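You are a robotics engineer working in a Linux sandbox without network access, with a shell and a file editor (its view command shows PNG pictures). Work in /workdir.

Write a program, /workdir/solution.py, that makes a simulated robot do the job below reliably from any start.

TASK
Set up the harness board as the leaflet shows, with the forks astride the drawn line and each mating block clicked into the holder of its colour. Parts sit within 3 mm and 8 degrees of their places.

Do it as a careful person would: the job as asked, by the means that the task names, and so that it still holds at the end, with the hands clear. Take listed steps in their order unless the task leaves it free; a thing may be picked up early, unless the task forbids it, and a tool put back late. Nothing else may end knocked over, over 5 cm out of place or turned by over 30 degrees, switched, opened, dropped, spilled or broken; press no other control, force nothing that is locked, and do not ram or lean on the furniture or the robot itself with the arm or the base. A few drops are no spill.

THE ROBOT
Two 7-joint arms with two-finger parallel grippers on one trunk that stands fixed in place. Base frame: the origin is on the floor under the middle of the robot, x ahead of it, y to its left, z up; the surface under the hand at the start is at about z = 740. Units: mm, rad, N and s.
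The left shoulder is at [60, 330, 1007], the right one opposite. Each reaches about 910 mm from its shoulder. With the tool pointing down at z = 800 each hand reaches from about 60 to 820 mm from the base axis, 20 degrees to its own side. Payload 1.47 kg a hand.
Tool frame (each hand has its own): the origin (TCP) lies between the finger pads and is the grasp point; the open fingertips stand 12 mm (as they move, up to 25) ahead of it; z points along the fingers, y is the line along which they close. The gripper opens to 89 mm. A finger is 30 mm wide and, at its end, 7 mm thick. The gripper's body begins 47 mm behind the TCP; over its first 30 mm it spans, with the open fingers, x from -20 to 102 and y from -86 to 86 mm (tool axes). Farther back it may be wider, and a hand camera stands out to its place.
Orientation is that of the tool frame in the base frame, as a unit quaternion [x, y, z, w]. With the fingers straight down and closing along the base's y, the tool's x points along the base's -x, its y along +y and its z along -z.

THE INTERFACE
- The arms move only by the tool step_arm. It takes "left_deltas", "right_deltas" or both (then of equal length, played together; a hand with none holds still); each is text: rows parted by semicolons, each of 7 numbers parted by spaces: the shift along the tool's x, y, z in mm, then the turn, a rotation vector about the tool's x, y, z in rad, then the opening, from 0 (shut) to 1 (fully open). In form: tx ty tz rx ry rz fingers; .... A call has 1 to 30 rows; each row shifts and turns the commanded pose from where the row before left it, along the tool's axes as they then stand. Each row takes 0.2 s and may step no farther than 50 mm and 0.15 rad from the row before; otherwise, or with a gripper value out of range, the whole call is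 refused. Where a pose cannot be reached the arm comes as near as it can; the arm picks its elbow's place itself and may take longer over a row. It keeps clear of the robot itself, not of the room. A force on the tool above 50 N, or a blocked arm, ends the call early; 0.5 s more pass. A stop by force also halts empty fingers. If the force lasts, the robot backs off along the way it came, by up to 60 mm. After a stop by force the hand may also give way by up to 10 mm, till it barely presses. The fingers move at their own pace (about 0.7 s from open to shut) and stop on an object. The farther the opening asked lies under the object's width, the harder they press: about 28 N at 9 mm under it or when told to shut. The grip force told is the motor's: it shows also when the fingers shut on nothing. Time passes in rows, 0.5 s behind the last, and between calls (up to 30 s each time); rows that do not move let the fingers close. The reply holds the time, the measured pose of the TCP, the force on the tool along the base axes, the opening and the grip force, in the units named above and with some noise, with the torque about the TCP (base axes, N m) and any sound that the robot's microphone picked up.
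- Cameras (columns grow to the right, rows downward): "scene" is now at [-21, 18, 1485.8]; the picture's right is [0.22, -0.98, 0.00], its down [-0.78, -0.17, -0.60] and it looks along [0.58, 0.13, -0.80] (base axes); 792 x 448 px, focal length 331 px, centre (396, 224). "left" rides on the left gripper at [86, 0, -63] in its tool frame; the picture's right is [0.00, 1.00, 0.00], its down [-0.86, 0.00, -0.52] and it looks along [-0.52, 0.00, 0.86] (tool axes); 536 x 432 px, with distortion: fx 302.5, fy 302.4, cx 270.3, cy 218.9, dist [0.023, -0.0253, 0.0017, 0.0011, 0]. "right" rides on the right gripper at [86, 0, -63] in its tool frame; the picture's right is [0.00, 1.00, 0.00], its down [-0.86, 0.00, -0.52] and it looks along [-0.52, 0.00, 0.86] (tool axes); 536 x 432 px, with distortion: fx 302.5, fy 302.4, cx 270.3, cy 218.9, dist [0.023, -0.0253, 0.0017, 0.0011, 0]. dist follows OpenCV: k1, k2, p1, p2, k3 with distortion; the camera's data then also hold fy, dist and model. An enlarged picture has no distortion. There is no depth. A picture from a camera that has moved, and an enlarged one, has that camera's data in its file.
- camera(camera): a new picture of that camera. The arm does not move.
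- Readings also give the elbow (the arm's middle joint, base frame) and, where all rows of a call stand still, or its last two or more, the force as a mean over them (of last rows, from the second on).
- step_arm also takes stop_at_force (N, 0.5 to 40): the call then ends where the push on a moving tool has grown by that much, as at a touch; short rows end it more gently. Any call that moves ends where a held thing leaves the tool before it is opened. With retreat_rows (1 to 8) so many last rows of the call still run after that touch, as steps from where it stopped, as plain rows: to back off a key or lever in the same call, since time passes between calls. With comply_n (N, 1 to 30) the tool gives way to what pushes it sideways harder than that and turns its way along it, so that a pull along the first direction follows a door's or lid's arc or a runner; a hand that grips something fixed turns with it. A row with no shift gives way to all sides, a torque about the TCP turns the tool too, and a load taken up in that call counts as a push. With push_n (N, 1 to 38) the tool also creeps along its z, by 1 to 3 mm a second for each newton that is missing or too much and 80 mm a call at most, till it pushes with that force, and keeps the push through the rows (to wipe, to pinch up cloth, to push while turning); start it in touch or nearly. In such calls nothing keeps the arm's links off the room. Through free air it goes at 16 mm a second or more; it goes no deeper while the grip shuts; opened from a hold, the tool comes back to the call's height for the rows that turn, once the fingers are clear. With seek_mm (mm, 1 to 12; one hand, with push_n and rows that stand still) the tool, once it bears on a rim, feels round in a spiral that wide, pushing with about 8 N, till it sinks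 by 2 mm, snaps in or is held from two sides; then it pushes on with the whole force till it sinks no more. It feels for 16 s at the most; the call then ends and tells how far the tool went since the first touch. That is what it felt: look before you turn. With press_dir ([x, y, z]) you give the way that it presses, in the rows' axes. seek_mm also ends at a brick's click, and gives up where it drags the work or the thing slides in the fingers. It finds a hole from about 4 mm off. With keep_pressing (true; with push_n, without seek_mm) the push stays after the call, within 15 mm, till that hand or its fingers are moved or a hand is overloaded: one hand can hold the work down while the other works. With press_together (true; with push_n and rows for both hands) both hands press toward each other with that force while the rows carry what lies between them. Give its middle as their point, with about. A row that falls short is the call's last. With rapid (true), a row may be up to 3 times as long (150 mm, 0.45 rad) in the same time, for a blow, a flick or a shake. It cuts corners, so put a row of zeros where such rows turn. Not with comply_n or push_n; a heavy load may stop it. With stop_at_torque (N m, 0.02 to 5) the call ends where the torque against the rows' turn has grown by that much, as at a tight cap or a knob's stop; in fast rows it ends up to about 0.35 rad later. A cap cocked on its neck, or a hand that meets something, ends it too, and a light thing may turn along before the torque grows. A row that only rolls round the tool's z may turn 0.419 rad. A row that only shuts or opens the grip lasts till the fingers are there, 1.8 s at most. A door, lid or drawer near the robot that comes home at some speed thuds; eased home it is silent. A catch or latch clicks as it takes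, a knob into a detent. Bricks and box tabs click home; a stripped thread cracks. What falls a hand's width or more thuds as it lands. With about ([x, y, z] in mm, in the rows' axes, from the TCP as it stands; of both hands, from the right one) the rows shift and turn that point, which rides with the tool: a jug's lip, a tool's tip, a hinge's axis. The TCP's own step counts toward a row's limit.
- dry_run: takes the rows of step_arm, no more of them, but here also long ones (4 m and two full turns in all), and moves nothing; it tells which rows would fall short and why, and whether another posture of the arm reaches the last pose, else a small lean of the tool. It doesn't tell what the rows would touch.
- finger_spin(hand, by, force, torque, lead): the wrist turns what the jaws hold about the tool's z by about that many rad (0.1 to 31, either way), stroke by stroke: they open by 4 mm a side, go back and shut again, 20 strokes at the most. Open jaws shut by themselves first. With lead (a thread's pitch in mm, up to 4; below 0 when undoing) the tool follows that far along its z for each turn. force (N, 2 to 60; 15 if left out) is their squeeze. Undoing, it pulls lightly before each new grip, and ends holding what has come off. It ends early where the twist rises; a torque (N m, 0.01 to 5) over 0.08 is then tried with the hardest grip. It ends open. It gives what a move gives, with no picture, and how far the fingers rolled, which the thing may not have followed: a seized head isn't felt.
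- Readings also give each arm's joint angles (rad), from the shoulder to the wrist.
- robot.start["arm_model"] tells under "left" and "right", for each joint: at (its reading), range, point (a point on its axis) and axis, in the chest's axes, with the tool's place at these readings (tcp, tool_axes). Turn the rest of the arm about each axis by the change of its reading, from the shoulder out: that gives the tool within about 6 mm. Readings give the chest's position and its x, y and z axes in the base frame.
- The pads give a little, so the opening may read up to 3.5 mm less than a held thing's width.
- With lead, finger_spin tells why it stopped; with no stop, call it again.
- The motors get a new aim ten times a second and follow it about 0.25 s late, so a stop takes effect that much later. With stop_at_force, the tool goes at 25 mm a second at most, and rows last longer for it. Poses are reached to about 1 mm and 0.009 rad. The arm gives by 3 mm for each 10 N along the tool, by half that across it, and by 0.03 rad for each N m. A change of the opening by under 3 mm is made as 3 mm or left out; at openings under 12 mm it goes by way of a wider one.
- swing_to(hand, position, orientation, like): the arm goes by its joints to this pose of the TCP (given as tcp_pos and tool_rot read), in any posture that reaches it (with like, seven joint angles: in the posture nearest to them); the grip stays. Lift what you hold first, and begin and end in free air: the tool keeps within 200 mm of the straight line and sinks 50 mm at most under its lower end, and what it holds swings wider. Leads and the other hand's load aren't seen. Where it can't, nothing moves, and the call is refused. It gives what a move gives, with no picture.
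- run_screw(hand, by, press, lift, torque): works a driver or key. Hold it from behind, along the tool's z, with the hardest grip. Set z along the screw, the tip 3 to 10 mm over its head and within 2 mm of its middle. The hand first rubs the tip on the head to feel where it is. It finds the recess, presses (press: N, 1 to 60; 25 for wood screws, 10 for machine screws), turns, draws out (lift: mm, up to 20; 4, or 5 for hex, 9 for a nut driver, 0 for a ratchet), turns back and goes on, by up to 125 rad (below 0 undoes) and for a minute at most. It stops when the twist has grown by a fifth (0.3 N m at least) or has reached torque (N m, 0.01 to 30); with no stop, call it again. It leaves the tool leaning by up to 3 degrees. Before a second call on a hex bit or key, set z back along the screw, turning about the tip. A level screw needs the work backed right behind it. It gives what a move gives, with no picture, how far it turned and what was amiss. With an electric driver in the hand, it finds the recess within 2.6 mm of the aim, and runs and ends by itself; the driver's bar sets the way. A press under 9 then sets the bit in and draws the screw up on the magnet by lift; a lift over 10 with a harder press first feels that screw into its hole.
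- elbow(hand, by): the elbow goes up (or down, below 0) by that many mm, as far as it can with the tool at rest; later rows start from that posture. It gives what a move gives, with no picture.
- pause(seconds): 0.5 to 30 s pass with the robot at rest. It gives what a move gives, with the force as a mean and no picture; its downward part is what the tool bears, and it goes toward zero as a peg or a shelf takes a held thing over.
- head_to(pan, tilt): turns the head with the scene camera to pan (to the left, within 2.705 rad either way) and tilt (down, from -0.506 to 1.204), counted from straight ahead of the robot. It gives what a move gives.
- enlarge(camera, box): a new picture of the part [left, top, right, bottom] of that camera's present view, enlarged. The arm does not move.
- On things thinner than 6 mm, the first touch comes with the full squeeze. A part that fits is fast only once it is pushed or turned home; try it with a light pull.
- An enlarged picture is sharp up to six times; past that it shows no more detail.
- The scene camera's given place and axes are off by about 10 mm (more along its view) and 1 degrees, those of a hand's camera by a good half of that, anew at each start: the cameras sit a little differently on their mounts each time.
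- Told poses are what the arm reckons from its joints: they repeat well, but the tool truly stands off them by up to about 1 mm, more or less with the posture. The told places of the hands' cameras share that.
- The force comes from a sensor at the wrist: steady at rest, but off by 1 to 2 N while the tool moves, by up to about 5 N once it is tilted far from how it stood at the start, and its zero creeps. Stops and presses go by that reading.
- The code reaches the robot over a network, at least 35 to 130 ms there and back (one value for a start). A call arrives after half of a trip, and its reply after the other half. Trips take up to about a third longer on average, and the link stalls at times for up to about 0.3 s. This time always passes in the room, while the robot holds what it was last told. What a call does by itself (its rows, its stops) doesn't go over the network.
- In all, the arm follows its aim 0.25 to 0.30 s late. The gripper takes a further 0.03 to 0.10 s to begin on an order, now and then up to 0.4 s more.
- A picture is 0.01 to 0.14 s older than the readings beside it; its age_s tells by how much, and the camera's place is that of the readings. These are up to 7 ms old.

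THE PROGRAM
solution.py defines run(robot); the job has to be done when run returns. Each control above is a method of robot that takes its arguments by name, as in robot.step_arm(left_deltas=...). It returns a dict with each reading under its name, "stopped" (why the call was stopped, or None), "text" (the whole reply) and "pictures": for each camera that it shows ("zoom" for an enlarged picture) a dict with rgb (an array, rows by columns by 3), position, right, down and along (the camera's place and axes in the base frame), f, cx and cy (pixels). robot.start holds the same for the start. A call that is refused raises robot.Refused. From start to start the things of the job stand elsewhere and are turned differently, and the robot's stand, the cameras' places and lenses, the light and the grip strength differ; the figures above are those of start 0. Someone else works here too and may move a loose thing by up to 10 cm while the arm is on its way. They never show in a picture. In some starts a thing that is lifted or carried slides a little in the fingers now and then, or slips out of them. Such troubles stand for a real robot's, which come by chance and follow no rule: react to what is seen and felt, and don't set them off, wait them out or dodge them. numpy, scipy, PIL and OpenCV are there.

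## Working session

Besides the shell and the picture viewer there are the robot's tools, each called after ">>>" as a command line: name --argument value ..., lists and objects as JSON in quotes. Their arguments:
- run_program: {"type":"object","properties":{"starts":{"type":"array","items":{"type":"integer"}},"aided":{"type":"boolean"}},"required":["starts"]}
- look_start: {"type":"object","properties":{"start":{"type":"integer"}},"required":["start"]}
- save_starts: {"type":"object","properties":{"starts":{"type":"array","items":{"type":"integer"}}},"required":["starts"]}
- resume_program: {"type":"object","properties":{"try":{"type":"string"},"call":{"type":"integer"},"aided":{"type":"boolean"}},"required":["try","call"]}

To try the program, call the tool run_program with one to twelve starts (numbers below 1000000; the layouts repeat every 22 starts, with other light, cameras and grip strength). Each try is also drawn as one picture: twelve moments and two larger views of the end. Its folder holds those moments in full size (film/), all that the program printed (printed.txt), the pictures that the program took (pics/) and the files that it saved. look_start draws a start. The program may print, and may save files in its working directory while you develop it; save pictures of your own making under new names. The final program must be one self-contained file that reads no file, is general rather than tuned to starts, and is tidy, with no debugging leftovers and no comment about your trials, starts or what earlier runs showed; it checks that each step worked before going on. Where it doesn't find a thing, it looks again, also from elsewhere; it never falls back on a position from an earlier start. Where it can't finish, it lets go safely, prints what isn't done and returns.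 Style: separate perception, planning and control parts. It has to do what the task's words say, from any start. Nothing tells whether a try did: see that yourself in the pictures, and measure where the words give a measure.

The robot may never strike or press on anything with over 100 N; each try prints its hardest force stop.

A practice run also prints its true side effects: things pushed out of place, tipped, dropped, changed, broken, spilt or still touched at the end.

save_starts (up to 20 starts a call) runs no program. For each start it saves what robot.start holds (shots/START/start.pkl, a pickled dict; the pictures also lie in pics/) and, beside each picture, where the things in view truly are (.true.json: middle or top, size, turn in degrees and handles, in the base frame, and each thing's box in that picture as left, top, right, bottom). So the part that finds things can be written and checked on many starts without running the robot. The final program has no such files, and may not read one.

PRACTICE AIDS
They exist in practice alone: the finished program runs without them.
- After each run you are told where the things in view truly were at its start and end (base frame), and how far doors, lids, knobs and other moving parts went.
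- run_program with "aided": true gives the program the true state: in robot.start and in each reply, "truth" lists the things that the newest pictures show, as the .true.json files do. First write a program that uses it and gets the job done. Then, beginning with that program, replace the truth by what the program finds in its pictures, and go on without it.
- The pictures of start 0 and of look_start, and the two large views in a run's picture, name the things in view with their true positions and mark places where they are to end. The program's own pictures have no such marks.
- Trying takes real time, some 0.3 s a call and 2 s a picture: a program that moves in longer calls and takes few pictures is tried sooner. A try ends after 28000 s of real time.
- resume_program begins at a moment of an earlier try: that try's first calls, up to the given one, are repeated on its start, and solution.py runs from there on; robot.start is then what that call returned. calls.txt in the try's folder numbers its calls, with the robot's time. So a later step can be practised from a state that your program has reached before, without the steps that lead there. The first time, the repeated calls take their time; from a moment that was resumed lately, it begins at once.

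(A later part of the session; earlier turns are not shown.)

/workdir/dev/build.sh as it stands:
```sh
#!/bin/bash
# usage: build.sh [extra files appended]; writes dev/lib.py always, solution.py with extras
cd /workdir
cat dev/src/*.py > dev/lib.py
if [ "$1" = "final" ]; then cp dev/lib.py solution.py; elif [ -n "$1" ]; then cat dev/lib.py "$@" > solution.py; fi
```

```bash
cd /workdir; cat dev/rec.py; cat dev/sg.sh dev/lg.sh dev/ed.py; ls runs | tail -30
```

```text
# ---------------- development wrapper (not part of the final program) ----------------
import pickle as _pk, time as _tm, traceback as _tb
np.set_printoptions(precision=1, suppress=True, linewidth=170)
def _vec(T): return np.r_[T[:3, 3], Rotation.from_matrix(T[:3, :3]).as_rotvec(degrees=True)]
class _Rec:
    def __init__(s, robot):
        s._r = robot; s.start = robot.start; s.Refused = robot.Refused; s.log = [('start', {}, s._strip(robot.start))]; s.t = 0; s.ev = []; s.txt = []
    def _strip(s, r):
        r = dict(r)
        if r.get('pictures'):
            r['pictures'] = {k: {**v, 'rgb': cv2.imencode('.png', np.ascontiguousarray(v['rgb']), [cv2.IMWRITE_PNG_COMPRESSION, 1])[1].tobytes()} for k, v in r['pictures'].items()}
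        return r
    def __getattr__(s, name):
        def call(**kw):
            t = _tm.time()
            try: r = getattr(s._r, name)(**kw)
            except s.Refused as e:
                s.log.append((name, kw, str(e))); s.say('REFUSED', e); raise
            s.t += _tm.time() - t
            s.log.append((name, kw, s._strip(r if name in ('camera', 'enlarge') else {**r, 'pictures': None})))
            if name in ('camera', 'enlarge'): s.lastpic = len(s.log) - 1
            extra = [l for l in r['text'].split('\n') if l and not l.startswith(('left', 'right', 'chest', 'head', 'clock'))]
            if name in ("step_arm", "swing_to"):
                odd = [l for l in extra if not l.startswith(("stopped", "done", "truth", "picture"))]
                if r["stopped"] and "as much as was asked" not in r["stopped"] or odd: s.say("   reply", str(r["stopped"])[:90], odd)
            return r
        return call
    def say(s, *a): s.txt.append(f'[{len(s.log) - 1}] ' + ' '.join(str(x) for x in a))
def _pp(p): return (KINDS.index(p.kind), p.colour, p.pose.copy())
def _hook(owner, name, after):
    f = getattr(owner, name) if owner else globals()[name]
    def g(*a, **k):
        r = f(*a, **k); after(r, *a, **k); return r
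    setattr(owner, name, g) if owner else globals().__setitem__(name, g)
def _vw(v): return (REC.lastpic, v.camera.name, v.camera.mount, v.camera.correction, v.camera.table_colour, v.tool, v.width)
def _sighted(tag):
    def after(r, part, *rest):
        view = rest[-1]; f = sight.fit
        if tag == 'home': ok, r = r, f.pose
        REC.ev.append((tag, _vw(view), _pp(part), r))
        REC.say('  ', tag, part.kind.name, None if r is None else (apply(r, part.kind.shape.middle[None])[0], _vec(inverse(part.pose) @ r)), 'sup %.2f' % f.support, ok if tag == 'home' else '')
    return after
def _seat(r, seat, board, view, parts):
    REC.ev.append(('seat', _vw(view), seat.name, board, [_pp(p) for p in parts], r)); REC.say('   seat', seat.name, None if r is None else _vec(inverse(board @ seat.pose) @ r))
def _plan(r, bench, seats):
    if r is None: return REC.say('PLAN none')
    p, s, m = r
    REC.say('PLAN', p.kind.name, p.middle, s and s.name, m.side, 'w', m.grasp.grip.width, 'tilt %.0f>%.0f' % (tilt_of(p.pose @ m.grasp.tool), tilt_of(m.goal @ m.grasp.tool)), 'final' if m.final else m.goal[:3, 3], 'cost %.1f' % m.cost)
def _surveyed(r, job):
    b = job.bench; REC.ev.append(('bench', len(REC.log), b.board, [(*_pp(p), p.seat and p.seat.name) for p in b.parts], b.heights.astype(np.float16), b.racks, {s: a.camera.correction for s, a in job.arms.items()}))
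    REC.say('SURVEY', _vec(b.board), len(b.parts), 'parts,', len(b.loose_parts()), 'loose')
    if len(b.parts) < 15: print('survey: only', len(b.parts))
_hook(None, 'sight_resting', _sighted('rest')); _hook(None, 'sight_held', _sighted('held')); _hook(None, 'sight_seat', _seat); _hook(None, 'plan_next', _plan)
_hook(Job, 'survey', _surveyed); _hook(None, 'is_home', _sighted('home')); _hook(Job, 'push_in', lambda r, job, arm, tool: REC.say('   PUSH', arm.hold.part.kind.name, 'w', arm.hold.grasp.grip.width, 'tilt %.0f' % tilt_of(tool), 'short %.1f' % r, arm.snapped))
_hook(Arm, 'feel_down', lambda r, arm, target, force: force != 5 and REC.say('   feel', force, 'left %.1f' % r))
_hook(Arm, 'set_opening', lambda r, arm, w: w < arm.width - 3 and REC.say('   grip %.1f' % arm.width))
_hook(Setback, '__init__', lambda r, e, msg: REC.say('SETBACK', msg))
_co = Job.carry_out
Job.carry_out = lambda self, troubles: _co(self, troubles[:2])
_run = run
def run(robot):
    rec = _Rec(robot); t = _tm.time()
    globals()['REC'] = rec
    try: _run(rec)
    except Exception: print(_tb.format_exc()[-1500:])
    finally:
        _pk.dump(rec.log, open('rec.pkl', 'wb')); _pk.dump(rec.ev, open('ev.pkl', 'wb')); open('log.txt', 'w').write('\n'.join(rec.txt) + '\n')
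        print('calls', len(rec.log), 'real', round(_tm.time() - t), 'in robot', round(rec.t))
#!/bin/bash
/workdir/dev/lg.sh "$@" | grep -v " rest \| seat \| grip \|home .*True\| held .*sup 0.[789]" | sed 's/; the commanded pose is now the measured one//' | cut -c1-150
#!/bin/bash
grep -v "as much as was asked" /workdir/runs/$1/log.txt | sed 's/array//g; s/  */ /g; s/\[ /[/g; s/ at column / /; s/, row /,/' | awk -F'[][]' -v a=${2:-0} -v b=${3:-99999} '$2>=a && $2<=b'
def sub(fn,a,b,cnt=1):
    import glob
    fn=glob.glob(f'/workdir/dev/src/{fn}*.py')[0] if not '/' in fn else fn
    s=open(fn).read(); assert a in s,(fn,a); open(fn,'w').write(s.replace(a,b,cnt))
def between(fn,a,b,new):
    import glob
    fn=glob.glob(f'/workdir/dev/src/{fn}*.py')[0] if not '/' in fn else fn
    s=open(fn).read(); i=s.index(a); j=len(s) if b is None else s.index(b,i); open(fn,'w').write(s[:i]+new+s[j:])
014_start27
014_start28
014_start29
014_start30
014_start31
014_start32
015_start33
015_start34
015_start35
015_start36
015_start37
015_start38
015_start40
015_start41
015_start42
015_start43
016_start0
016_start4
017_start0
017_start4
017_start5
017_start6
018_start0
019_start0
020_start17
020_start5
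020_start6
020_start8
021_start8
022_start8
```

```bash
cd /workdir; cat dev/src/20_vision.py dev/src/22_board.py
```

```text
# ======================================================================
# Perception: pictures, colour classes and model fitting
# ======================================================================

@dataclass(eq=False)
class Camera:
    """One camera: its mount on the tool, that mount's error and the table's colour in it."""
    name: str
    mount: np.ndarray = None
    correction: np.ndarray = field(default_factory=lambda: np.eye(4))
    table_colour: np.ndarray = None


def commonest_green(log_colours):
    """The most frequent greenish colour, which is that of the table."""
    tints = log_colours[:, ::2] - log_colours[:, 1:2]
    greenish = (tints.mean(1) < -0.1) & (log_colours[:, 1] > 4)
    counts, reds, blues = np.histogram2d(*tints[greenish].T, bins=50, range=[(-1.2, 0.3)] * 2)
    red, blue = np.unravel_index(cv2.blur(counts, (3, 3)).argmax(), counts.shape)
    alike = greenish & (np.abs(tints - (reds[red], blues[blue])) < 0.08).all(1)
    return np.median(log_colours[alike], axis=0)


class View:
    """One picture, free of distortion, with its pixels sorted into colour classes."""

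    def __init__(self, camera, picture, tool=None, width=None, load=()):
        self.camera, self.tool, self.width, self.load = camera, tool, width, load
        f, cx, cy = picture['f'], picture['cx'], picture['cy']
        self.f = f
        self.matrix = np.array([[f, 0, cx - 0.5], [0, f, cy - 0.5], [0, 0, 1]])
        axes = np.array([picture['right'], picture['down'], picture['along']]).T
        self.told = pose(Rotation.from_matrix(axes).as_matrix(), picture['position'])
        if tool is not None:
            if camera.mount is None:
                camera.mount = inverse(tool) @ self.told
            self.told = tool @ camera.mount
        rgb = np.ascontiguousarray(picture['rgb'])
        seen = np.full(rgb.shape[:2], 255, np.uint8)
        if 'dist' in picture:
            rgb, seen = (cv2.undistort(image, self.matrix, np.array(picture['dist'], float))
                         for image in (rgb, seen))
        self.image = cv2.GaussianBlur(rgb.astype(np.float32), (0, 0), 0.8)
        self.classes = np.where(seen == 255, self._classify(), np.uint8(UNSEEN))
        self.labels = self.classes
        self.mark_fingers()

    @property
    def pose(self):
        return self.told @ self.camera.correction

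    @property
    def eye(self):
        return self.pose[:3, 3]

    def _classify(self):
        log = np.log(self.image + 4)
        if self.camera.table_colour is None:
            self.camera.table_colour = commonest_green(log.reshape(-1, 3))
        log = log - self.camera.table_colour
        red, blue = log[..., 0] - log[..., 1], log[..., 2] - log[..., 1]
        table_tint = (red > -0.28) & (red < 0.09) & (np.abs(blue) < 0.16)
        wood_tint = (red > 0.27) & (red < 0.85) & (blue < 0.02) & (blue > -0.62)
        ground = np.r_[log[..., 1][table_tint], log[..., 1][wood_tint] - 0.1, 0]
        light = self.light = log[..., 1] - np.clip(np.percentile(ground, 65), -0.5, 0.5)
        classes = [
            (RED, (red > 0.85) & (blue > -0.4 * red + 0.1)),
            (GREEN, (red < -0.28) & (blue < 0.05)),
            (BLUE, (blue > 0.45) & (red < 0.1)),
            (YELLOW, (blue < -0.62) & (red > 0.1) & (red < 0.6) & (light > -1.4)),
            (DARK, (light < -1.0) & (red < 0.5)),
            (TABLE, table_tint),
            (DARK, (light < -0.55) & (red < 0.45) & (blue > -0.08)),
            (WOOD, (red > 0.27) & (blue < 0.02)),
            (PALE, light > -0.1)]
        return np.select([mask for _, mask in classes], [label for label, _ in classes], OTHER).astype(np.uint8)

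    def mark_fingers(self):
        """Label the pixels of the hand's own fingers and of its load."""
        if self.tool is None:
            return
        fingers = self.silhouette(finger_pieces(self.width), self.tool, 1.2)
        coloured = (self.classes >= RED) & (self.classes <= YELLOW)
        hand = (fingers & ~coloured) | self.silhouette(self.load, self.tool, 2.5)
        self.labels = np.where(hand, np.uint8(HAND), self.classes)

    def evidence(self, colour, window=np.s_[:]):
        """For each pixel, how much it speaks for (up to 1) or against a thing of this colour."""
        weights = np.zeros(HAND + 1, np.float32)
        weights[[TABLE, WOOD, PALE, colour]] = -1, -0.7, -0.7, 1
        labels = self.labels[window]
        if colour != DARK:
            return weights[labels]
        blurred = np.clip((-0.42 - self.light[window]) / 0.25, -1, 0.6).astype(np.float32)
        return np.where(labels == TABLE, blurred, weights[labels])

    def project(self, points, where=np.eye(4)):
        """Pixels and depths of points given in the frame of pose where."""
        local = apply(inverse(self.pose) @ where, points)
        depth = np.maximum(local[:, 2], 1.0)
        return local[:, :2] / depth[:, None] * self.f + self.matrix[:2, 2], depth

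    def contains(self, pixels, margin=0):
        height, width = self.labels.shape
        return ((pixels >= margin) & (pixels <= (width - 1 - margin, height - 1 - margin))).all(-1)

    def labels_at(self, pixels):
        inside = self.contains(pixels)
        column, row = np.moveaxis(np.rint(pixels * inside[..., None]).astype(int), -1, 0)
        return np.where(inside, self.labels[row, column], UNSEEN)

    def silhouette(self, pieces, where, margin=0.0):
        pieces = [piece + margin * np.sign(piece - piece.mean(0)) for piece in pieces]
        return fill_hulls(self.labels.shape, [self.project(piece, where)[0] for piece in pieces]) > 0

    def on_plane(self, image, grid, z):
        """An image of this view laid onto a level plane, as the cells of a grid."""
        plane = np.array([[0, grid.cell, grid.origin[0]], [grid.cell, 0, grid.origin[1]],
                          [0, 0, z], [0, 0, 1]])
        homography = self.matrix @ (inverse(self.pose) @ plane)[:3]
        blend = cv2.INTER_NEAREST if image.dtype == np.uint8 else cv2.INTER_LINEAR
        flat = cv2.warpPerspective(image, homography, grid.size[::-1],
                                   flags=blend | cv2.WARP_INVERSE_MAP)
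        rows, columns = np.ogrid[:grid.size[0], :grid.size[1]]
        flat[homography[2, 0] * columns + homography[2, 1] * rows + homography[2, 2] <= 0] = 0
        return flat


class Grid:
    """Square cells over a level area; rows run along x and columns along y."""

    def __init__(self, low, high, cell):
        self.origin, self.cell = np.array(low, float), cell
        self.size = tuple(int(n) + 1 for n in (np.array(high) - low) / cell)

    def pixels(self, points):
        return (points[..., :2] - self.origin)[..., ::-1] / self.cell

    def place(self, row, column):
        return self.origin + self.cell * np.stack([row, column], -1)

    def index(self, points):
        cells = np.rint((points[..., :2] - self.origin) / self.cell).astype(np.int32)
        return np.clip(cells[..., 0], 0, self.size[0] - 1), np.clip(cells[..., 1], 0, self.size[1] - 1)


def fill_hulls(size, point_sets):
    mask = np.zeros(size, np.uint8)
    for pixels in point_sets:
        corners = np.rint(np.clip(pixels, -4000, 4000) * 16).astype(np.int32)
        cv2.fillConvexPoly(mask, cv2.convexHull(corners), 1, shift=4)
    return mask


@dataclass
class Edges:
    """Model edge points and where a view shows them, measured across each edge."""
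    view: View
    points: np.ndarray
    normals: np.ndarray
    found: np.ndarray       # pixel position along the normal
    scale: np.ndarray       # pixels per mm
    lengths: np.ndarray
    outline: np.ndarray     # which of them lie against the background
    expected: float         # length of outline that the view should show

    def misses(self, where):
        """How far, in mm, the shown edges lie from the model's at this pose."""
        pixels, _ = self.view.project(self.points, where)
        return (self.found - (pixels * self.normals).sum(1)) / self.scale

    def near(self, where, limit):
        good = np.abs(self.misses(where)) < limit
        return Edges(self.view, self.points[good], self.normals[good], self.found[good],
                     self.scale[good], self.lengths[good], self.outline[good], self.expected)


def visible_edges(shape, view, where, blind=None):
    """Which edge points of a shape a view should show, their pixels, normals and pixels per mm.

    Also tells which of them lie against the background.
    """
    eye = apply(inverse(where), view.eye[None])[0]
    sight = eye - shape.points
    front_a, front_b = (shape.face_a * sight).sum(1) > 0, (shape.face_b * sight).sum(1) > 0
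    chosen = (front_a != front_b) | (front_a & front_b & (shape.sharp | shape.rim))
    pixels, depth = view.project(shape.points, where)
    chosen &= view.contains(pixels, 3) & (np.abs((shape.tangents * unit(sight)).sum(1)) < 0.97)
    if shape is BOARD:
        chosen &= shape.rim
    index = np.flatnonzero(chosen)
    points, sight = shape.points[index], sight[index]
    across = unit(np.cross(shape.tangents[index], sight))
    across *= np.sign((across * shape.outward[index]).sum(1, keepdims=True))
    hit = shape.first_hit(eye, points + 0.3 * across)
    keep = (hit > 1 - 1.0 / depth[index]) | shape.rim[index]
    if blind is not None:
        column, row = np.rint(pixels[index]).astype(int).T
        keep &= ~blind[row, column]
    keep &= view.labels_at(pixels[index]) != UNSEEN
    index, points, across = index[keep], points[keep], across[keep]
    pixels = pixels[index]
    tangents = unit(view.project(points + 0.1 * shape.tangents[index], where)[0] - pixels)
    normals = np.c_[-tangents[:, 1], tangents[:, 0]]
    outside = view.project(points + 0.1 * across, where)[0] - pixels
    normals *= np.sign((normals * outside).sum(1, keepdims=True))
    return index, pixels, normals, view.f / depth[index], np.isinf(hit[keep]) & ~shape.rim[index]


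def find_edges(shape, colour, view, where, reach, blind=None):
    """Search the picture for the visible edges of a shape, up to reach mm to either side.

    With a colour, the outline of that colour counts; without one, any edge does.
    """
    visible = visible_edges(shape, view, where, blind)
    index, pixels, normals, scale, outline = (each[view.labels_at(visible[1]) != HAND] for each in visible)
    rim, lengths = shape.rim[index], shape.lengths[index]
    offsets, good = strongest_steps(view, colour, pixels, normals, np.maximum(reach * scale, 2.5), outline, rim)
    counted = rim if shape is BOARD else outline | (colour is None)
    return Edges(view, shape.points[index][good], normals[good], ((pixels * normals).sum(1) + offsets)[good],
                 scale[good], lengths[good], counted[good], lengths[counted].sum())


# For each colour, the mix of log red, green and blue that sets it off from its surroundings.
TRAITS = {RED: (1, -1, 0), GREEN: (-0.8, 1, -0.2), BLUE: (-0.5, -0.5, 1), YELLOW: (0.3, 0.7, -1),
          DARK: (-0.3, -0.4, -0.3), WOOD: (1, -1, 0)}


def strongest_steps(view, colour, pixels, normals, reach, outline, rim):
    """Offset of the likeliest step in the picture along each normal, and whether there is one."""
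    if not len(pixels):
        return np.zeros(0), np.zeros(0, bool)
    half = 12
    step = reach / half
    offsets = np.arange(-half - 1, half + 2) * step[:, None]
    line = pixels[:, None] + offsets[..., None] * normals[:, None]
    gap = np.maximum(step, 1.0)[:, None, None] * normals[:, None]
    inner, outer = (cv2.remap(view.image, spot.astype(np.float32), None, cv2.INTER_LINEAR,
                              borderMode=cv2.BORDER_REPLICATE) for spot in (line - gap, line + gap))
    change = np.linalg.norm(outer - inner, axis=2)
    contrast = change / (np.linalg.norm(outer + inner, axis=2) / 2 + 25)
    if colour is None:
        plausible = 1 / (contrast + 0.2)
    else:
        margin = (np.maximum(step, 1.0) + 1.5)[:, None, None] * normals[:, None]
        within, beyond = view.labels_at(line - margin), view.labels_at(line + margin)
        fading = np.log((inner + 4) / (outer + 4)) @ TRAITS[colour] > 0.1
        starts, goes_on = within == colour, beyond == colour
        on_outline = np.select([starts & ~goes_on, fading, starts & (colour != DARK)], [1, 0.4, 0.25], 0)
        plausible = np.select([rim[:, None], outline[:, None]],
                              [goes_on & (outer.sum(2) > inner.sum(2)), on_outline * (beyond != UNSEEN)],
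                              starts & goes_on)
    peak = (change[:, 1:-1] >= change[:, :-2]) & (change[:, 1:-1] >= change[:, 2:])
    score = (contrast * plausible)[:, 1:-1] * peak
    score *= (contrast[:, 1:-1] > 0.06) * np.exp(-0.7 * np.linspace(-1, 1, 2 * half + 1) ** 2)
    rows, best = np.arange(len(pixels)), score.argmax(1) + 1
    before, top, after = (change[rows, best + k] for k in (-1, 0, 1))
    fine = 0.5 * (before - after) / np.minimum(before - 2 * top + after, -1e-6)
    return offsets[rows, best] + np.clip(fine, -0.5, 0.5) * step, score.max(1) > 0


@dataclass
class Fit:
    pose: np.ndarray
    support: float      # share of the expected outline that the pictures bear out
    seen: float         # length of that outline
    edges: list

    def closeness(self, tolerance):
        """Like support, but with edges counting the less the farther off they lie."""
        borne = sum(e.lengths @ (e.outline * np.exp(-0.5 * (e.misses(self.pose) / tolerance) ** 2)) for e in self.edges)
        return borne / max(self.seen, 1e-6)


def fit_shape(shape, colour, views, start, doubt, frame=None, reach=3.0, noise=0.15, blind=None):
    """Move a shape until its edges lie on those in the views.

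    Doubt holds the standard deviations of the start, as three shifts and three
    turns in the given frame (by default level, at the shape's middle).
    """
    if frame is None:
        frame = shift(*apply(start, shape.middle[None])[0])
    doubt = np.array(doubt, float)
    into, local = frame, inverse(frame) @ start
    motion = np.zeros(6)
    final = max(0.6, 2.5 * noise)
    for span in np.r_[np.geomspace(max(reach, final), final, 5), final]:
        where = into @ twist(motion) @ local
        edges = [find_edges(shape, colour, view, where, span, blind) for view in views]
        sigma = np.concatenate([np.hypot(noise, 0.4 / e.scale) for e in edges])
        weight = np.concatenate([e.lengths * np.where(e.outline, 1, 0.4) for e in edges]) / 5 / sigma ** 2
        misses = stacked_misses(edges, where)
        slopes = np.array([(misses - stacked_misses(edges, into @ twist(motion + d) @ local)) / 0.01
                           for d in 0.01 * np.eye(6)]).T
        step = np.zeros(6)
        for tolerance in (1.0, 0.5, 0.3, 0.2):
            left = (misses - slopes @ step) / np.maximum(span * tolerance, sigma)
            weighted = slopes.T * (weight / (1 + left ** 2) ** 2)
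            step = np.linalg.solve(weighted @ slopes + np.diag(doubt ** -2),
                                   weighted @ misses - motion / doubt ** 2)
        motion += step
    where = into @ twist(motion) @ local
    borne = sum(e.lengths[e.outline & (np.abs(e.misses(where)) < np.maximum(final, 1.5 / e.scale))].sum()
                for e in edges)
    seen = sum(e.expected for e in edges)
    return Fit(where, borne / max(seen, 1e-6), seen, edges)


def stacked_misses(edges, where):
    return np.concatenate([e.misses(where) for e in edges])


# ======================================================================
# Perception: the board, and the cameras' calibration on it
# ======================================================================

BENCH = ((150, -760), (1060, 760))
MAP = Grid(*BENCH, 2.0)


def board_template(yaw, cell):
    """The board from above: wood against table around it, and the stripe."""
    grid = Grid((-200, -200), (200, 200), cell)
    x, y = BOARD_HALF

    def area(half_x, span_y):
        corners = apply(turn('z', yaw), box(half_x, span_y, 0))
        return fill_hulls(grid.size, [grid.pixels(corners)]).astype(np.float32)

    stripe = area(x, (-y, STRIPE_WIDTH - y))
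    return 2 * area(x, y) - area(x + 14, y + 14), 10 * stripe


def match_board(view, near=None):
    """Rough pose of the board from its outline and stripe, and how well it matches (up to 1)."""
    cell = 3.0
    if near is None:
        grid, yaws = Grid(*BENCH, cell), np.arange(0, 360, 3)
    else:
        grid = Grid(near[:2, 3] - 275, near[:2, 3] + 275, cell)
        yaws = np.degrees(np.arctan2(near[1, 0], near[0, 0])) + np.arange(-5, 6)
    labels = view.on_plane(view.labels, grid, BOARD_Z)
    wood = np.isin(labels, (WOOD, RED, GREEN, BLUE, YELLOW, DARK)).astype(np.float32) - (labels == TABLE)
    red = cv2.dilate((labels == RED).astype(np.float32), np.ones((3, 3)))
    best = (-np.inf, None)
    for yaw in yaws:
        body, stripe = board_template(yaw, cell)
        score = (cv2.matchTemplate(wood, body, cv2.TM_CCORR) + cv2.matchTemplate(red, stripe, cv2.TM_CCORR))
        row, column = np.unravel_index(score.argmax(), score.shape)
        share = score.max() / (np.abs(body).sum() + stripe.sum())
        if share > best[0]:
            best = (share, shift(*(grid.place(row, column) + 200), BOARD_Z) @ turn('z', yaw))
    return best[1], best[0]


def sight_rims(view, near, reach):
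    """The rims of the board's holes in a view and the board's pose that they give, or None."""
    doubt = (10, 10, 12, 2, 2, 3)
    fit = fit_shape(BOARD, WOOD, [view], near, doubt, reach=reach, noise=0.3)
    fit = fit_shape(BOARD, WOOD, [view], fit.pose, doubt, reach=2, noise=0.3)
    if fit.support < 0.45 or fit.seen < 200:
        return None
    return fit.edges[0].near(fit.pose, 0.8), fit.pose


def level(board):
    return shift(*board[:2, 3], BOARD_Z) @ turn('z', np.degrees(np.arctan2(board[1, 0], board[0, 0])))


def calibrate(rims, board, cameras):
    """Find the board's pose, and these cameras' mounting errors, that explain the rims seen."""
    doubt = np.r_[30, 30, 0.3, 0.1, 0.1, 5, (7, 7, 10, 0.7, 0.7, 0.7) * len(cameras)]

    def residuals(values):
        for camera, error in zip(cameras, values[6:].reshape(-1, 6)):
            camera.correction = twist(error)
        where = board @ twist(values[:6])
        return np.concatenate([edges.misses(where) / 4 for edges in rims] + [values / doubt])

    values = least_squares(residuals, np.zeros(len(doubt)), x_scale=doubt).x
    residuals(values)
    return level(board @ twist(values[:6]))


def locate_board(views, near, cameras=()):
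    """The board's pose, or None if the views don't agree on it. The cameras named are calibrated on it."""
    matches = [(view, *match_board(view, near)) for view in views]
    sightings = [(share, *sighting) for view, rough, share in matches
                 if share > 0.45 and (sighting := sight_rims(view, rough, 9))]
    if not sightings:
        return None
    groups = [[other for other in sightings if apart(other[2], where)[0] < 22] for _, _, where in sightings]
    group = max(groups, key=lambda group: sum(share ** 3 for share, _, _ in group))
    board = calibrate([rims for _, rims, _ in group], level(group[0][2]), cameras)
    sightings = filter(None, (sight_rims(view, board, 7) for view in views))
    agreed = [rims for rims, where in sightings if apart(where, board)[0] < 12]
    while len(agreed) >= 2 and all(sum(rims.view.camera is camera for rims in agreed) >= 3 for camera in cameras):
        board = calibrate(agreed, board, cameras)
        misses = [np.abs(rims.misses(board)).mean() for rims in agreed]
        if max(misses) < 2:
            for view in views:
                view.mark_fingers()
            return board
        del agreed[np.argmax(misses)]
    return None
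```

```bash
cd /workdir; cat dev/src/24_parts.py dev/src/26_map.py dev/src/28_closeup.py
```

```text
# ======================================================================
# Perception: the parts
# ======================================================================

@dataclass(eq=False)
class Part:
    kind: Kind
    colour: int
    pose: np.ndarray
    seat: Seat = None   # where it is home, once it is

    @property
    def middle(self):
        return apply(self.pose, self.kind.shape.middle[None])[0]

    @property
    def corners(self):
        return apply(self.pose, self.kind.shape.corners)

    def holds(self, points, margin):
        """Which of the points lie in the box around the part."""
        local, corners = apply(inverse(self.pose), points), self.kind.shape.corners
        return ((local > corners.min(0) - margin) & (local < corners.max(0) + margin)).all(1)


def table_top(views):
    """The cells of the map that lie on the table."""
    green = np.any([view.on_plane(view.labels, MAP, TABLE_Z) == TABLE for view in views], axis=0)
    _, regions, stats, _ = cv2.connectedComponentsWithStats(cv2.erode(green.astype(np.uint8), np.ones((15, 15))))
    wide = (regions > 0) & (stats[:, cv2.CC_STAT_AREA] > 1000)[regions]
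    outline = fill_hulls(MAP.size, [np.argwhere(wide)[:, ::-1]] if wide.any() else [])
    return cv2.dilate(outline, np.ones((11, 11))) > 0


def colour_clouds(views, colours):
    """For each colour, the points over the table that nearly all views show in it."""
    clouds, on_table = {colour: [] for colour in colours}, table_top(views)
    for z in np.arange(TABLE_Z + 4, BOARD_Z + 62, 6):
        flat = np.array([view.on_plane(view.labels, MAP, z) for view in views])
        against = ((flat == TABLE) | (flat == WOOD) | (flat == PALE)).sum(0, dtype=np.uint8)
        for colour in colours:
            hits = (flat == colour).sum(0, dtype=np.uint8)
            places = MAP.place(*np.nonzero((hits >= 2) & (hits > 2 * against) & on_table))
            clouds[colour].append(np.c_[places, np.full(len(places), z)])
    return {colour: np.vstack(cloud) for colour, cloud in clouds.items()}


def lumps(cloud, limit):
    """The middles of the densest lumps in a cloud of points."""
    for _ in range(limit):
        counts = np.zeros(MAP.size, np.float32)
        np.add.at(counts, MAP.index(cloud), 1)
        density = cv2.GaussianBlur(counts, (0, 0), 3)
        peak = np.unravel_index(density.argmax(), MAP.size)
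        if density[peak] < 0.25:
            return
        regions = cv2.connectedComponents((density > 0.25 * density[peak]).astype(np.uint8))[1]
        distance = np.linalg.norm(cloud[:, :2] - MAP.place(*peak), axis=1)
        lump = (regions[MAP.index(cloud)] == regions[peak]) & (distance < 36)
        yield cloud[lump].mean(0)
        cloud = cloud[~lump & (distance > 16)]


def clearest_views(views, spot, count=6):
    """The nearest views that have a spot in sight."""
    around = spot + box(12, 12, 12)
    showing = [view for view in views if np.isin(view.labels_at(view.project(around)[0]), (UNSEEN, HAND)).sum() < 3]
    return sorted(showing, key=lambda view: np.linalg.norm(view.eye - spot) / view.f)[:count]


def slide_silhouettes(shape, colour, views, poses, spot, cell=1.5, reach=10):
    """Slide each pose, by up to reach cells, to where its silhouettes cover most of the colour.

    Returns the poses and their gains: the mean area of the colour less that of the background.
    """
    half = 37
    window = Grid(spot[:2] - half * cell, spot[:2] + (half + 0.5) * cell, cell)
    margin = Grid(window.origin - reach * cell, spot[:2] + (half + reach + 0.5) * cell, cell)
    pieces = [apply(poses, piece) for piece in shape.pieces]
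    spectrum = 0
    for view in views:
        eye = view.eye
        shadows = [window.pixels(eye + (p - eye) * (spot[2] - eye[2]) / (p[..., 2:] - eye[2])) for p in pieces]
        masks = np.array([fill_hulls(window.size, each) for each in zip(*shadows)], np.float32)
        seen = view.on_plane(view.evidence(colour), margin, spot[2]) * unit(eye - spot)[2]
        spectrum = spectrum + fft.rfft2(seen) * fft.rfft2(masks, margin.size).conj()
    gains = fft.irfft2(spectrum, margin.size)[:, :2 * reach + 1, :2 * reach + 1].reshape(len(poses), -1)
    slid = poses.copy()
    slid[:, :2, 3] += (np.c_[np.divmod(gains.argmax(1), 2 * reach + 1)] - reach) * cell
    return slid, gains.max(1) * cell ** 2 / len(views)


def resting_poses(kind, spot, by_wood):
    """The ways a part can rest with its middle near a spot: on the table, or also on or against wood."""
    ways = [(rest, TABLE_Z) for rest in kind.rests]
    if by_wood:
        ways += [(rest, BOARD_Z) for rest in kind.rests] + [(UPRIGHT, BOARD_Z - kind.depth)]
        ways += [(turn('x', tilt), TABLE_Z) for tilt in (30, 65, 115)]
    poses = []
    for rest, floor in ways:
        turns = 360 if abs(rest[2, 2]) < 0.99 else 1 if kind.round else 180
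        poses += [resting(kind, rest, yaw, *spot[:2], floor) for yaw in range(0, turns, 15)]
    poses = np.array(poses)
    above = spot[2] - apply(poses, kind.shape.middle[None])[:, 0, 2]
    return poses[(above > -16) & (above < 28)]


def cover(part, view):
    """Evidence for a part inside its silhouette and around it, and the area of a pixel in mm."""
    scale = view.f / np.linalg.norm(view.eye - part.middle)
    pixels = [view.project(piece, part.pose)[0] for piece in part.kind.shape.pieces]
    limits = view.labels.shape[::-1]
    left, top = np.clip(np.vstack(pixels).min(0) - 7 * scale, 0, limits).astype(int)
    right, bottom = np.clip(np.vstack(pixels).max(0) + 7 * scale, 0, limits).astype(int)
    weights = view.evidence(part.colour, np.s_[top:bottom, left:right])
    if not weights.size:
        return np.zeros(0), np.zeros(0), 0.0
    inside = fill_hulls(weights.shape, [piece - (left, top) for piece in pixels])
    distance = cv2.distanceTransform(1 - inside, cv2.DIST_L2, 3) / scale
    core = cv2.erode(inside, np.ones((3, 3))) > 0
    return weights[core], weights[(distance > 2) & (distance < 6)], scale ** -2


def likeness(part, views):
    """How well a part's silhouettes match its colour, up to 1: filled with it, not ringed by it."""
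    inside, around, areas = zip(*(cover(part, view) for view in views))
    filled = np.dot(areas, [w.sum() for w in inside])
    whole = np.dot(areas, [0.4 * len(w) + 0.6 * np.abs(w).sum() for w in inside])
    spilled = np.dot(areas, [(w == 1).sum() for w in around])
    return filled / max(whole, 1e-6) - 1.5 * spilled / max(np.dot(areas, [len(w) for w in around]), 1e-6)


def distinct(poses, gains, count):
    """The best few poses that aren't just neighbours of each other."""
    chosen = []
    for index in np.argsort(-gains):
        if len(chosen) == count or gains[index] < 0.85 * gains.max():
            break
        if all(poses[index][:3, 2] @ other[:3, 2] < 0.85 or abs(poses[index][2, 3] - other[2, 3]) > 4
               for other in chosen):
            chosen.append(poses[index])
    return chosen


def identify(kind, colour, views, spot, by_wood):
    """The likeliest part of a kind at a spot and its score, up to 1; or None."""
    poses = resting_poses(kind, spot, by_wood)
    if not len(poses):
        return None
    poses, gains = slide_silhouettes(kind.shape, colour, views, poses, spot)
    if gains.max() < 60 or likeness(Part(kind, colour, poses[gains.argmax()]), views) < 0.35:
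        return None
    doubts = [(4, 4, 0.1, 0.1, 0.1, 10)] + [(4, 4, 5, 10, 10, 10)] * by_wood
    scored = []
    for start in distinct(poses, gains, 3):
        for freedom, doubt in enumerate(doubts):
            fit = fit_shape(kind.shape, colour, views, start, doubt, reach=4, noise=0.4)
            part, start = Part(kind, colour, fit.pose), fit.pose
            scored.append(((likeness(part, views) + fit.support) / 2 - 0.03 * freedom, part))
    return max(scored, key=lambda entry: entry[0])


def wood_tops(views):
    """The cells of the map where the board or a rack has its top."""
    flat = np.array([view.on_plane(view.labels, MAP, BOARD_Z) for view in views])
    wood, table = (flat == WOOD).sum(0), (flat == TABLE).sum(0)
    tops = cv2.morphologyEx(((wood >= 2) & (wood > 4 * table)).astype(np.uint8), cv2.MORPH_CLOSE, np.ones((7, 7)))
    return cv2.morphologyEx(tops, cv2.MORPH_OPEN, np.ones((13, 13))) > 0


def find_parts(views, board, wanted, known=()):
    """Find the wanted parts, a list of (kind, colour), besides those that are known."""
    by_wood = cv2.dilate(wood_tops(views).astype(np.uint8), np.ones((25, 25))) > 0
    candidates = []
    for colour, cloud in colour_clouds(views, {colour for _, colour in wanted}).items():
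        keep = (np.abs(apply(inverse(board), cloud)[:, :2]) > np.add(BOARD_HALF, 3)).any(1)
        keep |= cloud[:, 2] > BOARD_Z + 3
        for part in known:
            keep &= ~part.holds(cloud, 5)
        for spot in lumps(cloud[keep], 40):
            clearest = clearest_views(views, spot)
            candidates += [identify(kind, colour, clearest, spot, bool(by_wood[MAP.index(spot)]))
                           for kind in KINDS if (kind, colour) in wanted and len(clearest) >= 2]
    parts, left = [], list(wanted)
    candidates = list(filter(None, candidates))
    for score, part in sorted(candidates, key=lambda entry: -entry[0]):
        twin = any(other.colour == part.colour and other.holds(part.middle[None], 2)[0] for other in [*parts, *known])
        if score > 0.58 and not twin and (part.kind, part.colour) in left:
            left.remove((part.kind, part.colour))
            parts.append(part)
    return parts


# ======================================================================
# Perception: what else stands on the bench
# ======================================================================

CEILING = 1100.0
WOOD_TOP = BOARD_Z
TALLEST_PART = 810.0
LEAFLET_LEAN = 25.0


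def grown(mask, size):
    """The cells of the map within size mm of those in the mask."""
    return cv2.distanceTransform((~mask).astype(np.uint8), cv2.DIST_L2, 5) * MAP.cell <= size


def footprint(corners):
    return fill_hulls(MAP.size, [MAP.pixels(corners)]) > 0


def open_table(view):
    """The pixels that see through to the table; specks of its colour in a print don't count."""
    table = cv2.morphologyEx((view.labels == TABLE).astype(np.uint8), cv2.MORPH_OPEN, np.ones((2, 2)))
    _, regions, stats, _ = cv2.connectedComponentsWithStats(table)
    return ((stats[:, cv2.CC_STAT_AREA] > 120)[regions] & (regions > 0)).astype(np.uint8)


def open_wood(view):
    """The pixels of the board and the racks: wood with table around it, unlike that in a print."""
    wood = np.isin(view.labels, (WOOD, RED)).astype(np.uint8)
    count, regions = cv2.connectedComponents(cv2.morphologyEx(wood, cv2.MORPH_CLOSE, np.ones((5, 5))))
    ring = (cv2.dilate(regions.astype(np.float32), np.ones((7, 7))).astype(int) * (regions == 0)).ravel()
    on_table = np.bincount(ring, open_table(view).ravel(), count) > 0.3 * np.bincount(ring, minlength=count)
    return (on_table[regions] & (regions > 0)).astype(np.uint8)


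def carve(views, sights):
    """An upper bound on heights: space that a view sees through, at the pixels of its sight, is empty."""
    heights = np.full(MAP.size, CEILING, np.float32)
    for z in np.r_[np.arange(TABLE_Z, 810, 5), np.arange(815, CEILING, 20)]:
        empty = np.any([view.on_plane(sight, MAP, z) for view, sight in zip(views, sights)], axis=0)
        heights[empty & (heights > z)] = z
    heights = cv2.medianBlur(heights, 3)
    on_table = table_top(views)
    far_edge = MAP.size[0] - on_table[::-1].argmax(0)
    heights[~on_table & (np.arange(MAP.size[0])[:, None] < far_edge - 10)] = TABLE_Z + 10
    return heights


def rough_heights(views):
    """Heights to stay above before the small things on the bench are known."""
    return np.maximum(carve(views, [open_table(view) | open_wood(view) for view in views]), TALLEST_PART)


def agreement(views, points):
    """The share of pairs of views that give a point the same colour class."""
    labels = np.array([view.labels_at(view.project(points)[0]) for view in views])
    counts = np.array([(labels == label).sum(0) for label in range(OTHER, HAND)])
    seen = counts.sum(0)
    return (counts * (counts - 1)).sum() / max((seen * (seen - 1)).sum(), 1)


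def leaflets(views, heights):
    """For each leaflet that stands facing the robot, the cells under it and its height over them."""
    rows, columns = np.indices(MAP.size)
    inland = ~grown(~table_top(views), 40)
    count, regions = cv2.connectedComponents(((heights > TABLE_Z) & inland).astype(np.uint8))
    for card in (regions == region for region in range(1, count)):
        if (heights[card] == CEILING).sum() < 2000:
            continue
        across = np.flatnonzero(card.any(0))
        front = card.argmax(0)[across]
        on_foot = np.abs(front - np.median(front)) < 15
        for limit in (6, 3):
            skew, offset = np.polyfit(across[on_foot], front[on_foot], 1)
            on_foot = np.abs(front - skew * across - offset) < limit
            if on_foot.sum() < 30:
                break
        else:
            behind = rows - skew * columns - offset
            sideways = columns + skew * behind
            under = (behind > -3) & (sideways > across[on_foot][0] - 2) & (sideways < across[on_foot][-1] + 2)
            face = TABLE_Z + np.maximum(behind, 0) * MAP.cell / np.tan(np.radians(LEAFLET_LEAN))
            low = np.nonzero(under & (behind > 0) & (face < 900))
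            if agreement(views, np.c_[MAP.place(*low), face[low]][::5]) > 0.7:
                yield under, np.minimum(face * 1.05 - 0.05 * TABLE_Z + 6, CEILING)


def map_heights(views, board, parts, rough):
    """How high things other than the board and the parts stand, and where the racks are.

    The rough map from the head's camera fills in what the hands' cameras leave open.
    """
    heights = carve(views, [open_table(view) for view in views])
    for part in parts:
        heights[grown(footprint(part.corners), 6)] = TABLE_Z
    heights = cv2.morphologyEx(heights, cv2.MORPH_OPEN, np.ones((3, 3)))
    by_board = grown(footprint(apply(board, BOARD.corners)), 10)
    racks = wood_tops(views) & ~by_board & ~grown(heights > 900, 10)
    heights = np.where(grown(racks, 6), np.minimum(heights, WOOD_TOP), heights)
    heights[by_board] = TABLE_Z
    heights[racks] = WOOD_TOP
    cards = list(leaflets(views, heights))
    heights = np.minimum(heights, cv2.dilate(rough, np.ones((31, 31))))
    for under, face in cards:
        heights[under] = face[under]
    return heights, racks


# ======================================================================
# Perception: close looks before a part is taken or put in
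# ======================================================================

PEG = Shape([peg()], spacing=0.4)


def is_gone(part, view):
    """Whether a view shows the bare ground where a part should be."""
    if np.linalg.norm(view.eye - part.middle) > 420 or not view.contains(view.project(part.corners)[0]).all():
        return False
    inside = view.silhouette(part.kind.shape.pieces, part.pose)
    ground = np.isin(view.labels[inside], (TABLE,) if part.seat is None else (TABLE, WOOD))
    return (ground & (view.evidence(part.colour, inside) < -0.5)).mean() > 0.7


def wood_is_gone(view, board, racks):
    """Whether a view shows the table where the board or a rack should be."""
    tops = ~grown(~(racks | footprint(apply(board, BOARD.corners))), 8)
    places = MAP.place(*np.nonzero(tops))
    pixels, depth = view.project(np.c_[places, np.full(len(places), WOOD_TOP)])
    return ((view.labels_at(pixels) == TABLE) & (depth > 40) & (depth < 350)).sum() * MAP.cell ** 2 > 700


def hidden_by(parts, view):
    """The pixels in which these parts stand."""
    hidden = np.zeros(view.labels.shape, bool)
    for part in parts:
        if view.project(part.corners)[1].min() > 20:
            hidden |= view.silhouette(part.kind.shape.pieces, part.pose, 1.5)
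    return hidden


def with_peg_seen(post, view):
    """A round post's pose, spun about its axis as the square peg under it shows."""
    blind = view.silhouette(post.kind.shape.pieces[1:], post.pose, 0.3)
    fits = [fit_shape(PEG, post.colour, [view], post.pose @ turn('z', spin), (0.3, 0.3, 0.5, 0.1, 0.1, 15),
                      post.pose, reach=1.2, noise=0.1, blind=blind) for spin in range(0, 90, 15)]
    best = inverse(post.pose) @ max(fits, key=lambda fit: fit.closeness(0.2)).pose
    return post.pose @ turn('z', (np.degrees(np.arctan2(best[1, 0], best[0, 0])) + 45) % 90 - 45)


def edge_strengths(view, scale, blind):
    """For each of eight directions, how clearly each pixel lies on an edge across it: from -0.3 to 0.7."""
    slopes = [cv2.Sobel(view.image, cv2.CV_32F, *order, ksize=3) / 4 for order in ((1, 0), (0, 1))]
    brightness = np.linalg.norm(view.image, axis=2) + 25
    size = 2 * int(0.3 * scale) + 1
    hidden = (view.labels == HAND) | (blind is not None and blind)
    strengths = []
    for angle in np.arange(8) * np.pi / 8:
        across, lengthwise = (np.linalg.norm(float(np.cos(a)) * slopes[0] + float(np.sin(a)) * slopes[1], axis=2)
                              for a in (angle, angle + np.pi / 2))
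        strength = np.clip(((across - lengthwise) / brightness - 0.03) / 0.12, 0, 1)
        strength = cv2.blur(cv2.dilate(strength, np.ones((size, size))), (size, size)) - 0.3
        strengths.append(np.where(hidden, 0, strength))
    return np.array(strengths)


def search(shape, view, starts, shifts, blind):
    """For each start and each shift of it, the length of edge that a view bears out."""
    strengths = edge_strengths(view, view.f / np.linalg.norm(view.eye - starts[0][:3, 3]), blind)
    into_view = inverse(view.pose)
    scores = []
    for start in starts:
        index, _, normals, _, _ = visible_edges(shape, view, start)
        directions = np.rint(np.arctan2(normals[:, 1], normals[:, 0]) / (np.pi / 8)).astype(int) % 8
        local = apply(into_view @ start, shape.points[index]) + (shifts @ into_view[:3, :3].T)[:, None]
        pixels = local[..., :2] / local[..., 2:] * view.f + view.matrix[:2, 2]
        column, row = np.moveaxis(np.clip(np.rint(pixels), 0, np.array(view.labels.shape[::-1]) - 1).astype(int), -1, 0)
        scores.append(strengths[directions, row, column] @ shape.lengths[index])
    return np.array(scores)


def sight(part, view, frame, turns, shifts, doubt, blind=None):
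    """A part's pose in a close view, or None if it isn't there.

    It is sought at all pairs of the turns and shifts given in a frame, and then fitted.
    """
    shape = part.kind.shape
    starts = np.array([frame @ twist((0, 0, 0, *angles)) @ inverse(frame) @ part.pose for angles in turns])
    moves = shifts @ frame[:3, :3].T
    scores = search(shape, view, starts, moves, blind)
    unlikely = 0.012 * (np.linalg.norm(shifts, axis=1) + np.minimum(np.linalg.norm(turns, axis=1), 20)[:, None] / 2)
    scores = scores / max(scores.max(), 1) - unlikely
    fits = []
    for index in np.argsort(-scores.max(1))[:4]:
        best = scores[index].argmax()
        fit = fit_shape(shape, None, [view], shift(*moves[best]) @ starts[index], doubt, frame, 1.2, blind=blind)
        fits.append((fit.closeness(0.3) - unlikely[index, best], fit))
    fit = max(fits, key=lambda entry: entry[0])[1]
    sight.fit = fit
    return fit.pose if fit.support > 0.45 else None


def lattice(*ranges):
    """All triples from three ranges, each given as (greatest, step) or as a list of values."""
    return np.array(list(product(*(np.arange(-r[0], r[0] + 0.01, r[1]) if isinstance(r, tuple) else r for r in ranges))))


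def sight_resting(part, view):
    """The pose of a part that rests near where it is thought to be, or None."""
    lying = abs(part.pose[2, 2]) < 0.5
    yaws = [0] if part.kind.round and not lying else np.add.outer([0, 90, 180, -90][:1 + 3 * lying], np.arange(-12, 13, 3))
    return sight(part, view, shift(*part.middle), lattice([0], [0], np.ravel(yaws)), lattice((6, 0.75), (6, 0.75), [0]),
                 (2, 2, 0.8, 1, 1, 3))


def sight_held(part, grip, view):
    """The pose of a part in the fingers, where it may have slid or swung; or None."""
    pads = view.tool @ shift(z=fingertip(view.width) - 12)
    if part.kind.round:
        pads[:3, 3] = (part.pose @ grip.frame)[:3, 3]
    rolls = (12, 3) if part.kind.round else [0]
    where = sight(part, view, pads, lattice(rolls, (21, 1.5), [0]), lattice((7, 0.7), (0.7, 0.7), (9, 1)),
                  (1.5, 0.7, 1.5, 3 if part.kind.round else 0.7, 2, 0.7))
    if where is None:
        return None
    if grip.edge_on and apart(where, part.pose)[1] < 5:
        return pose(part.pose[:3, :3], where[:3, 3])
    return with_peg_seen(replace(part, pose=where), view) if part.kind.round else where


def as_far_as(known, seen, eye):
    """A pose seen from an eye, moved along the line of sight to the distance of a known one."""
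    line = unit(seen[:3, 3] - eye)
    return shift(*line * (line @ (known - seen)[:3, 3])) @ seen


def as_felt(seen, eye, lower):
    """A pose seen from an eye, moved along the line of sight because its tip was felt to be lower."""
    line = unit(seen[:3, 3] - eye)
    return shift(*line * lower * -line[2] / (line[2] ** 2 + 0.12)) @ seen


def is_home(part, view):
    """Whether a part stands where it is thought to be, with its pegs in the board."""
    pieces = part.kind.shape.pieces
    sunk = view.silhouette(pieces, part.pose, 4) & ~view.silhouette(
        [piece for piece in pieces if piece[:, 2].max() > part.kind.depth + 1], part.pose, 1.5)
    where = sight(part, view, shift(*part.middle), lattice([0], [0], [0]), lattice((3, 0.75), (3, 0.75), [0]),
                  (1.5, 1.5, 1.5, 3, 3, 3), sunk)
    return (where is not None and np.linalg.norm(replace(part, pose=where).middle - part.middle) < 3.5
            and where[2, 2] > np.cos(np.radians(8)))


def sight_seat(seat, board, view, parts):
    """The pose of a seat, from the holes around it or from its holder; or None."""
    where = board @ seat.pose
    mouth = where @ shift(z=seat.kind.depth)
    if seat.kind is BLOCK:
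        shape, colour, start = HOLDER.shape, seat.colour, mouth @ shift(z=-30)
        parts = [part for part in parts if part.kind is not HOLDER]
    else:
        shape, colour, start = BOARD, WOOD, board
    fit = fit_shape(shape, colour, [view], start, (3, 3, 2, 0.3, 0.3, 1.5), mouth, 4.0,
                    blind=hidden_by(parts, view))
    return fit.pose @ inverse(start) @ where if fit.support > 0.4 and fit.seen > 30 else None
```

```bash
cd /workdir; export OMP_NUM_THREADS=1 OPENBLAS_NUM_THREADS=1; dev/build.sh; (python dev/sv.py > /tmp/sv.out 2>&1 &) ; cat dev/ev.py; cat dev/t25.py; cat dev/t21.py; ls runs/020_start5 runs/020_start5/pics | head -30
```

```text
from dbg import *
class Run:
    def __init__(s,d):
        if not d.startswith('/'): d='/workdir/runs/'+d
        s.L=pickle.load(open(d+'/rec.pkl','rb'));s.E=pickle.load(open(d+'/ev.pkl','rb'))
    def pic(s,i):
        p=dict(list(s.L[i][2]['pictures'].values())[0]);p['rgb']=cv2.imdecode(np.frombuffer(p['rgb'],np.uint8),1);return p
    def view(s,vw,load=()):
        i,name,mount,cor,tc,tool,width=vw
        return View(Camera(name,mount,cor,tc),s.pic(i),tool,width,load)
    def events(s,tag): return [e for e in s.E if e[0]==tag]
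    def at(s,i,tag=None): return [e for e in s.E if e[0]!='bench' and e[1][0]==i and tag in(None,e[0])]
    def truth(s,i): return s.L[i][2].get('truth',[])
    def readings(s,i):
        while not isinstance(s.L[i][2],dict) or 'left_tool_rot' not in s.L[i][2]: i-=1
        return s.L[i][2]
    def wide(s,i):
        name=s.L[i][1]['camera'];vw=[e[1] for e in s.E if e[0]!='bench' and e[1][1]==name]
        r=s.readings(i);v=min(vw,key=lambda v:abs(v[0]-i))
        return s.view((i,*v[1:5],pose(Rotation.from_quat(r[f'{name}_tool_rot']).as_matrix(),r[f'{name}_tcp_pos']),r[f'{name}_width']))
def mk(pp): return Part(KINDS[pp[0]],pp[1],pp[2])
def seatof(name): return [s for st in leaflet_steps() for s in st if s.name==name][0]
def show(R,i,plain=False):
    ev=R.at(i)
    if not ev: im=bgr(R.wide(i))
    else:
        v=R.view(ev[0][1]);im=bgr(v)
        for e in [] if plain else ev:
            if e[0] in('rest','held','home'):
                p=mk(e[2]);draw(v,p.kind.shape,p.pose if e[3] is None else e[3],im=im,col=(0,0,255) if e[3] is None else (255,255,255))
            elif e[0]=='seat' and e[5] is not None:
                s=seatof(e[2])
                if s.kind is BLOCK: draw(v,HOLDER.shape,e[5]@shift(z=-19),im=im,col=(255,0,255))
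                else: draw(v,BOARD,e[5]@inverse(s.pose),im=im,col=(255,0,255))
    cv2.putText(im,str(i),(4,20),0,0.7,(0,255,255),2);return im
if __name__=='__main__':
    ims=[]
    for a in sys.argv[3:]:
        if '_' in a: R=Run(a)
        else: ims.append(show(R,int(a.rstrip('p')),a.endswith('p')))
    mont(ims,'/workdir/dev/a.png',int(sys.argv[1]),float(sys.argv[2]))
from ev import *
for d in sys.argv[1:]:
    R=Run(d)
    for i,(n,kw,r) in enumerate(R.L):
        if isinstance(r,str):
            s=kw['hand'];q0=np.array(R.readings(i)[f'{s}_joint angles']);q=np.array(kw['like']);T,e,w=forward(s,np.array([q0,q]))
            print(d,i,s,'from',q0,T[0,:3,3].round(),'tilt %.0f'%tilt_of(T[0]),'\n      to',q,T[1,:3,3].round(),'tilt %.0f'%tilt_of(T[1]),'elbow',e[1].round(),'wrist',w[1].round(), 'cam',apply(T[1],np.array([[116.,0,-80]]))[0].round())
from ev import *
R=Run(sys.argv[1]);a,b=int(sys.argv[2]),int(sys.argv[3]);board=R.events('bench')[0][2];cor=R.events('bench')[0][6]
V=[]
mounts={}
for s in SIDES:
    r=R.L[0][2];c=Camera(s);p=dict(r['pictures'][s]);p['rgb']=cv2.imdecode(np.frombuffer(p['rgb'],np.uint8),1);View(c,p,pose(Rotation.from_quat(r[f'{s}_tool_rot']).as_matrix(),r[f'{s}_tcp_pos']),88.7);c.correction=cor[s];mounts[s]=c
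sc=Camera('scene')
for i in range(a,b+1):
    if R.L[i][0]!='camera': continue
    s=R.L[i][1]['camera']
    if s=='scene': near,share=match_board(View(sc,R.pic(i)));print('scene',vec(inverse(board)@near),share);continue
    r=R.readings(i);v=View(mounts[s],R.pic(i),pose(Rotation.from_quat(r[f'{s}_tool_rot']).as_matrix(),r[f'{s}_tcp_pos']),r[f'{s}_width']);V.append(v)
    rough,share=match_board(v,near);g=sight_rims(v,rough,9) if share>0.45 else None;g2=sight_rims(v,board,7)
    print(i,s,'%.2f'%share,vec(inverse(board)@rough)[[0,1,5]],g and vec(inverse(board)@g[1]),'|',g2 and (vec(inverse(board)@g2[1]),np.abs(g2[0].misses(board)).mean().round(1)))
print(locate_board(V,near))
runs/020_start5:
calls.txt
ev.pkl
film
film.png
log.txt
pics
printed.txt
rec.pkl
solution.py

runs/020_start5/pics:
000_left.json
000_left.png
000_right.json
000_right.png
000_scene.json
000_scene.png
008_scene.json
008_scene.png
009_zoom.json
009_zoom.png
010_zoom.json
010_zoom.png
012_left.json
012_left.png
014_left.json
014_left.png
017_left.json
017_left.png
```

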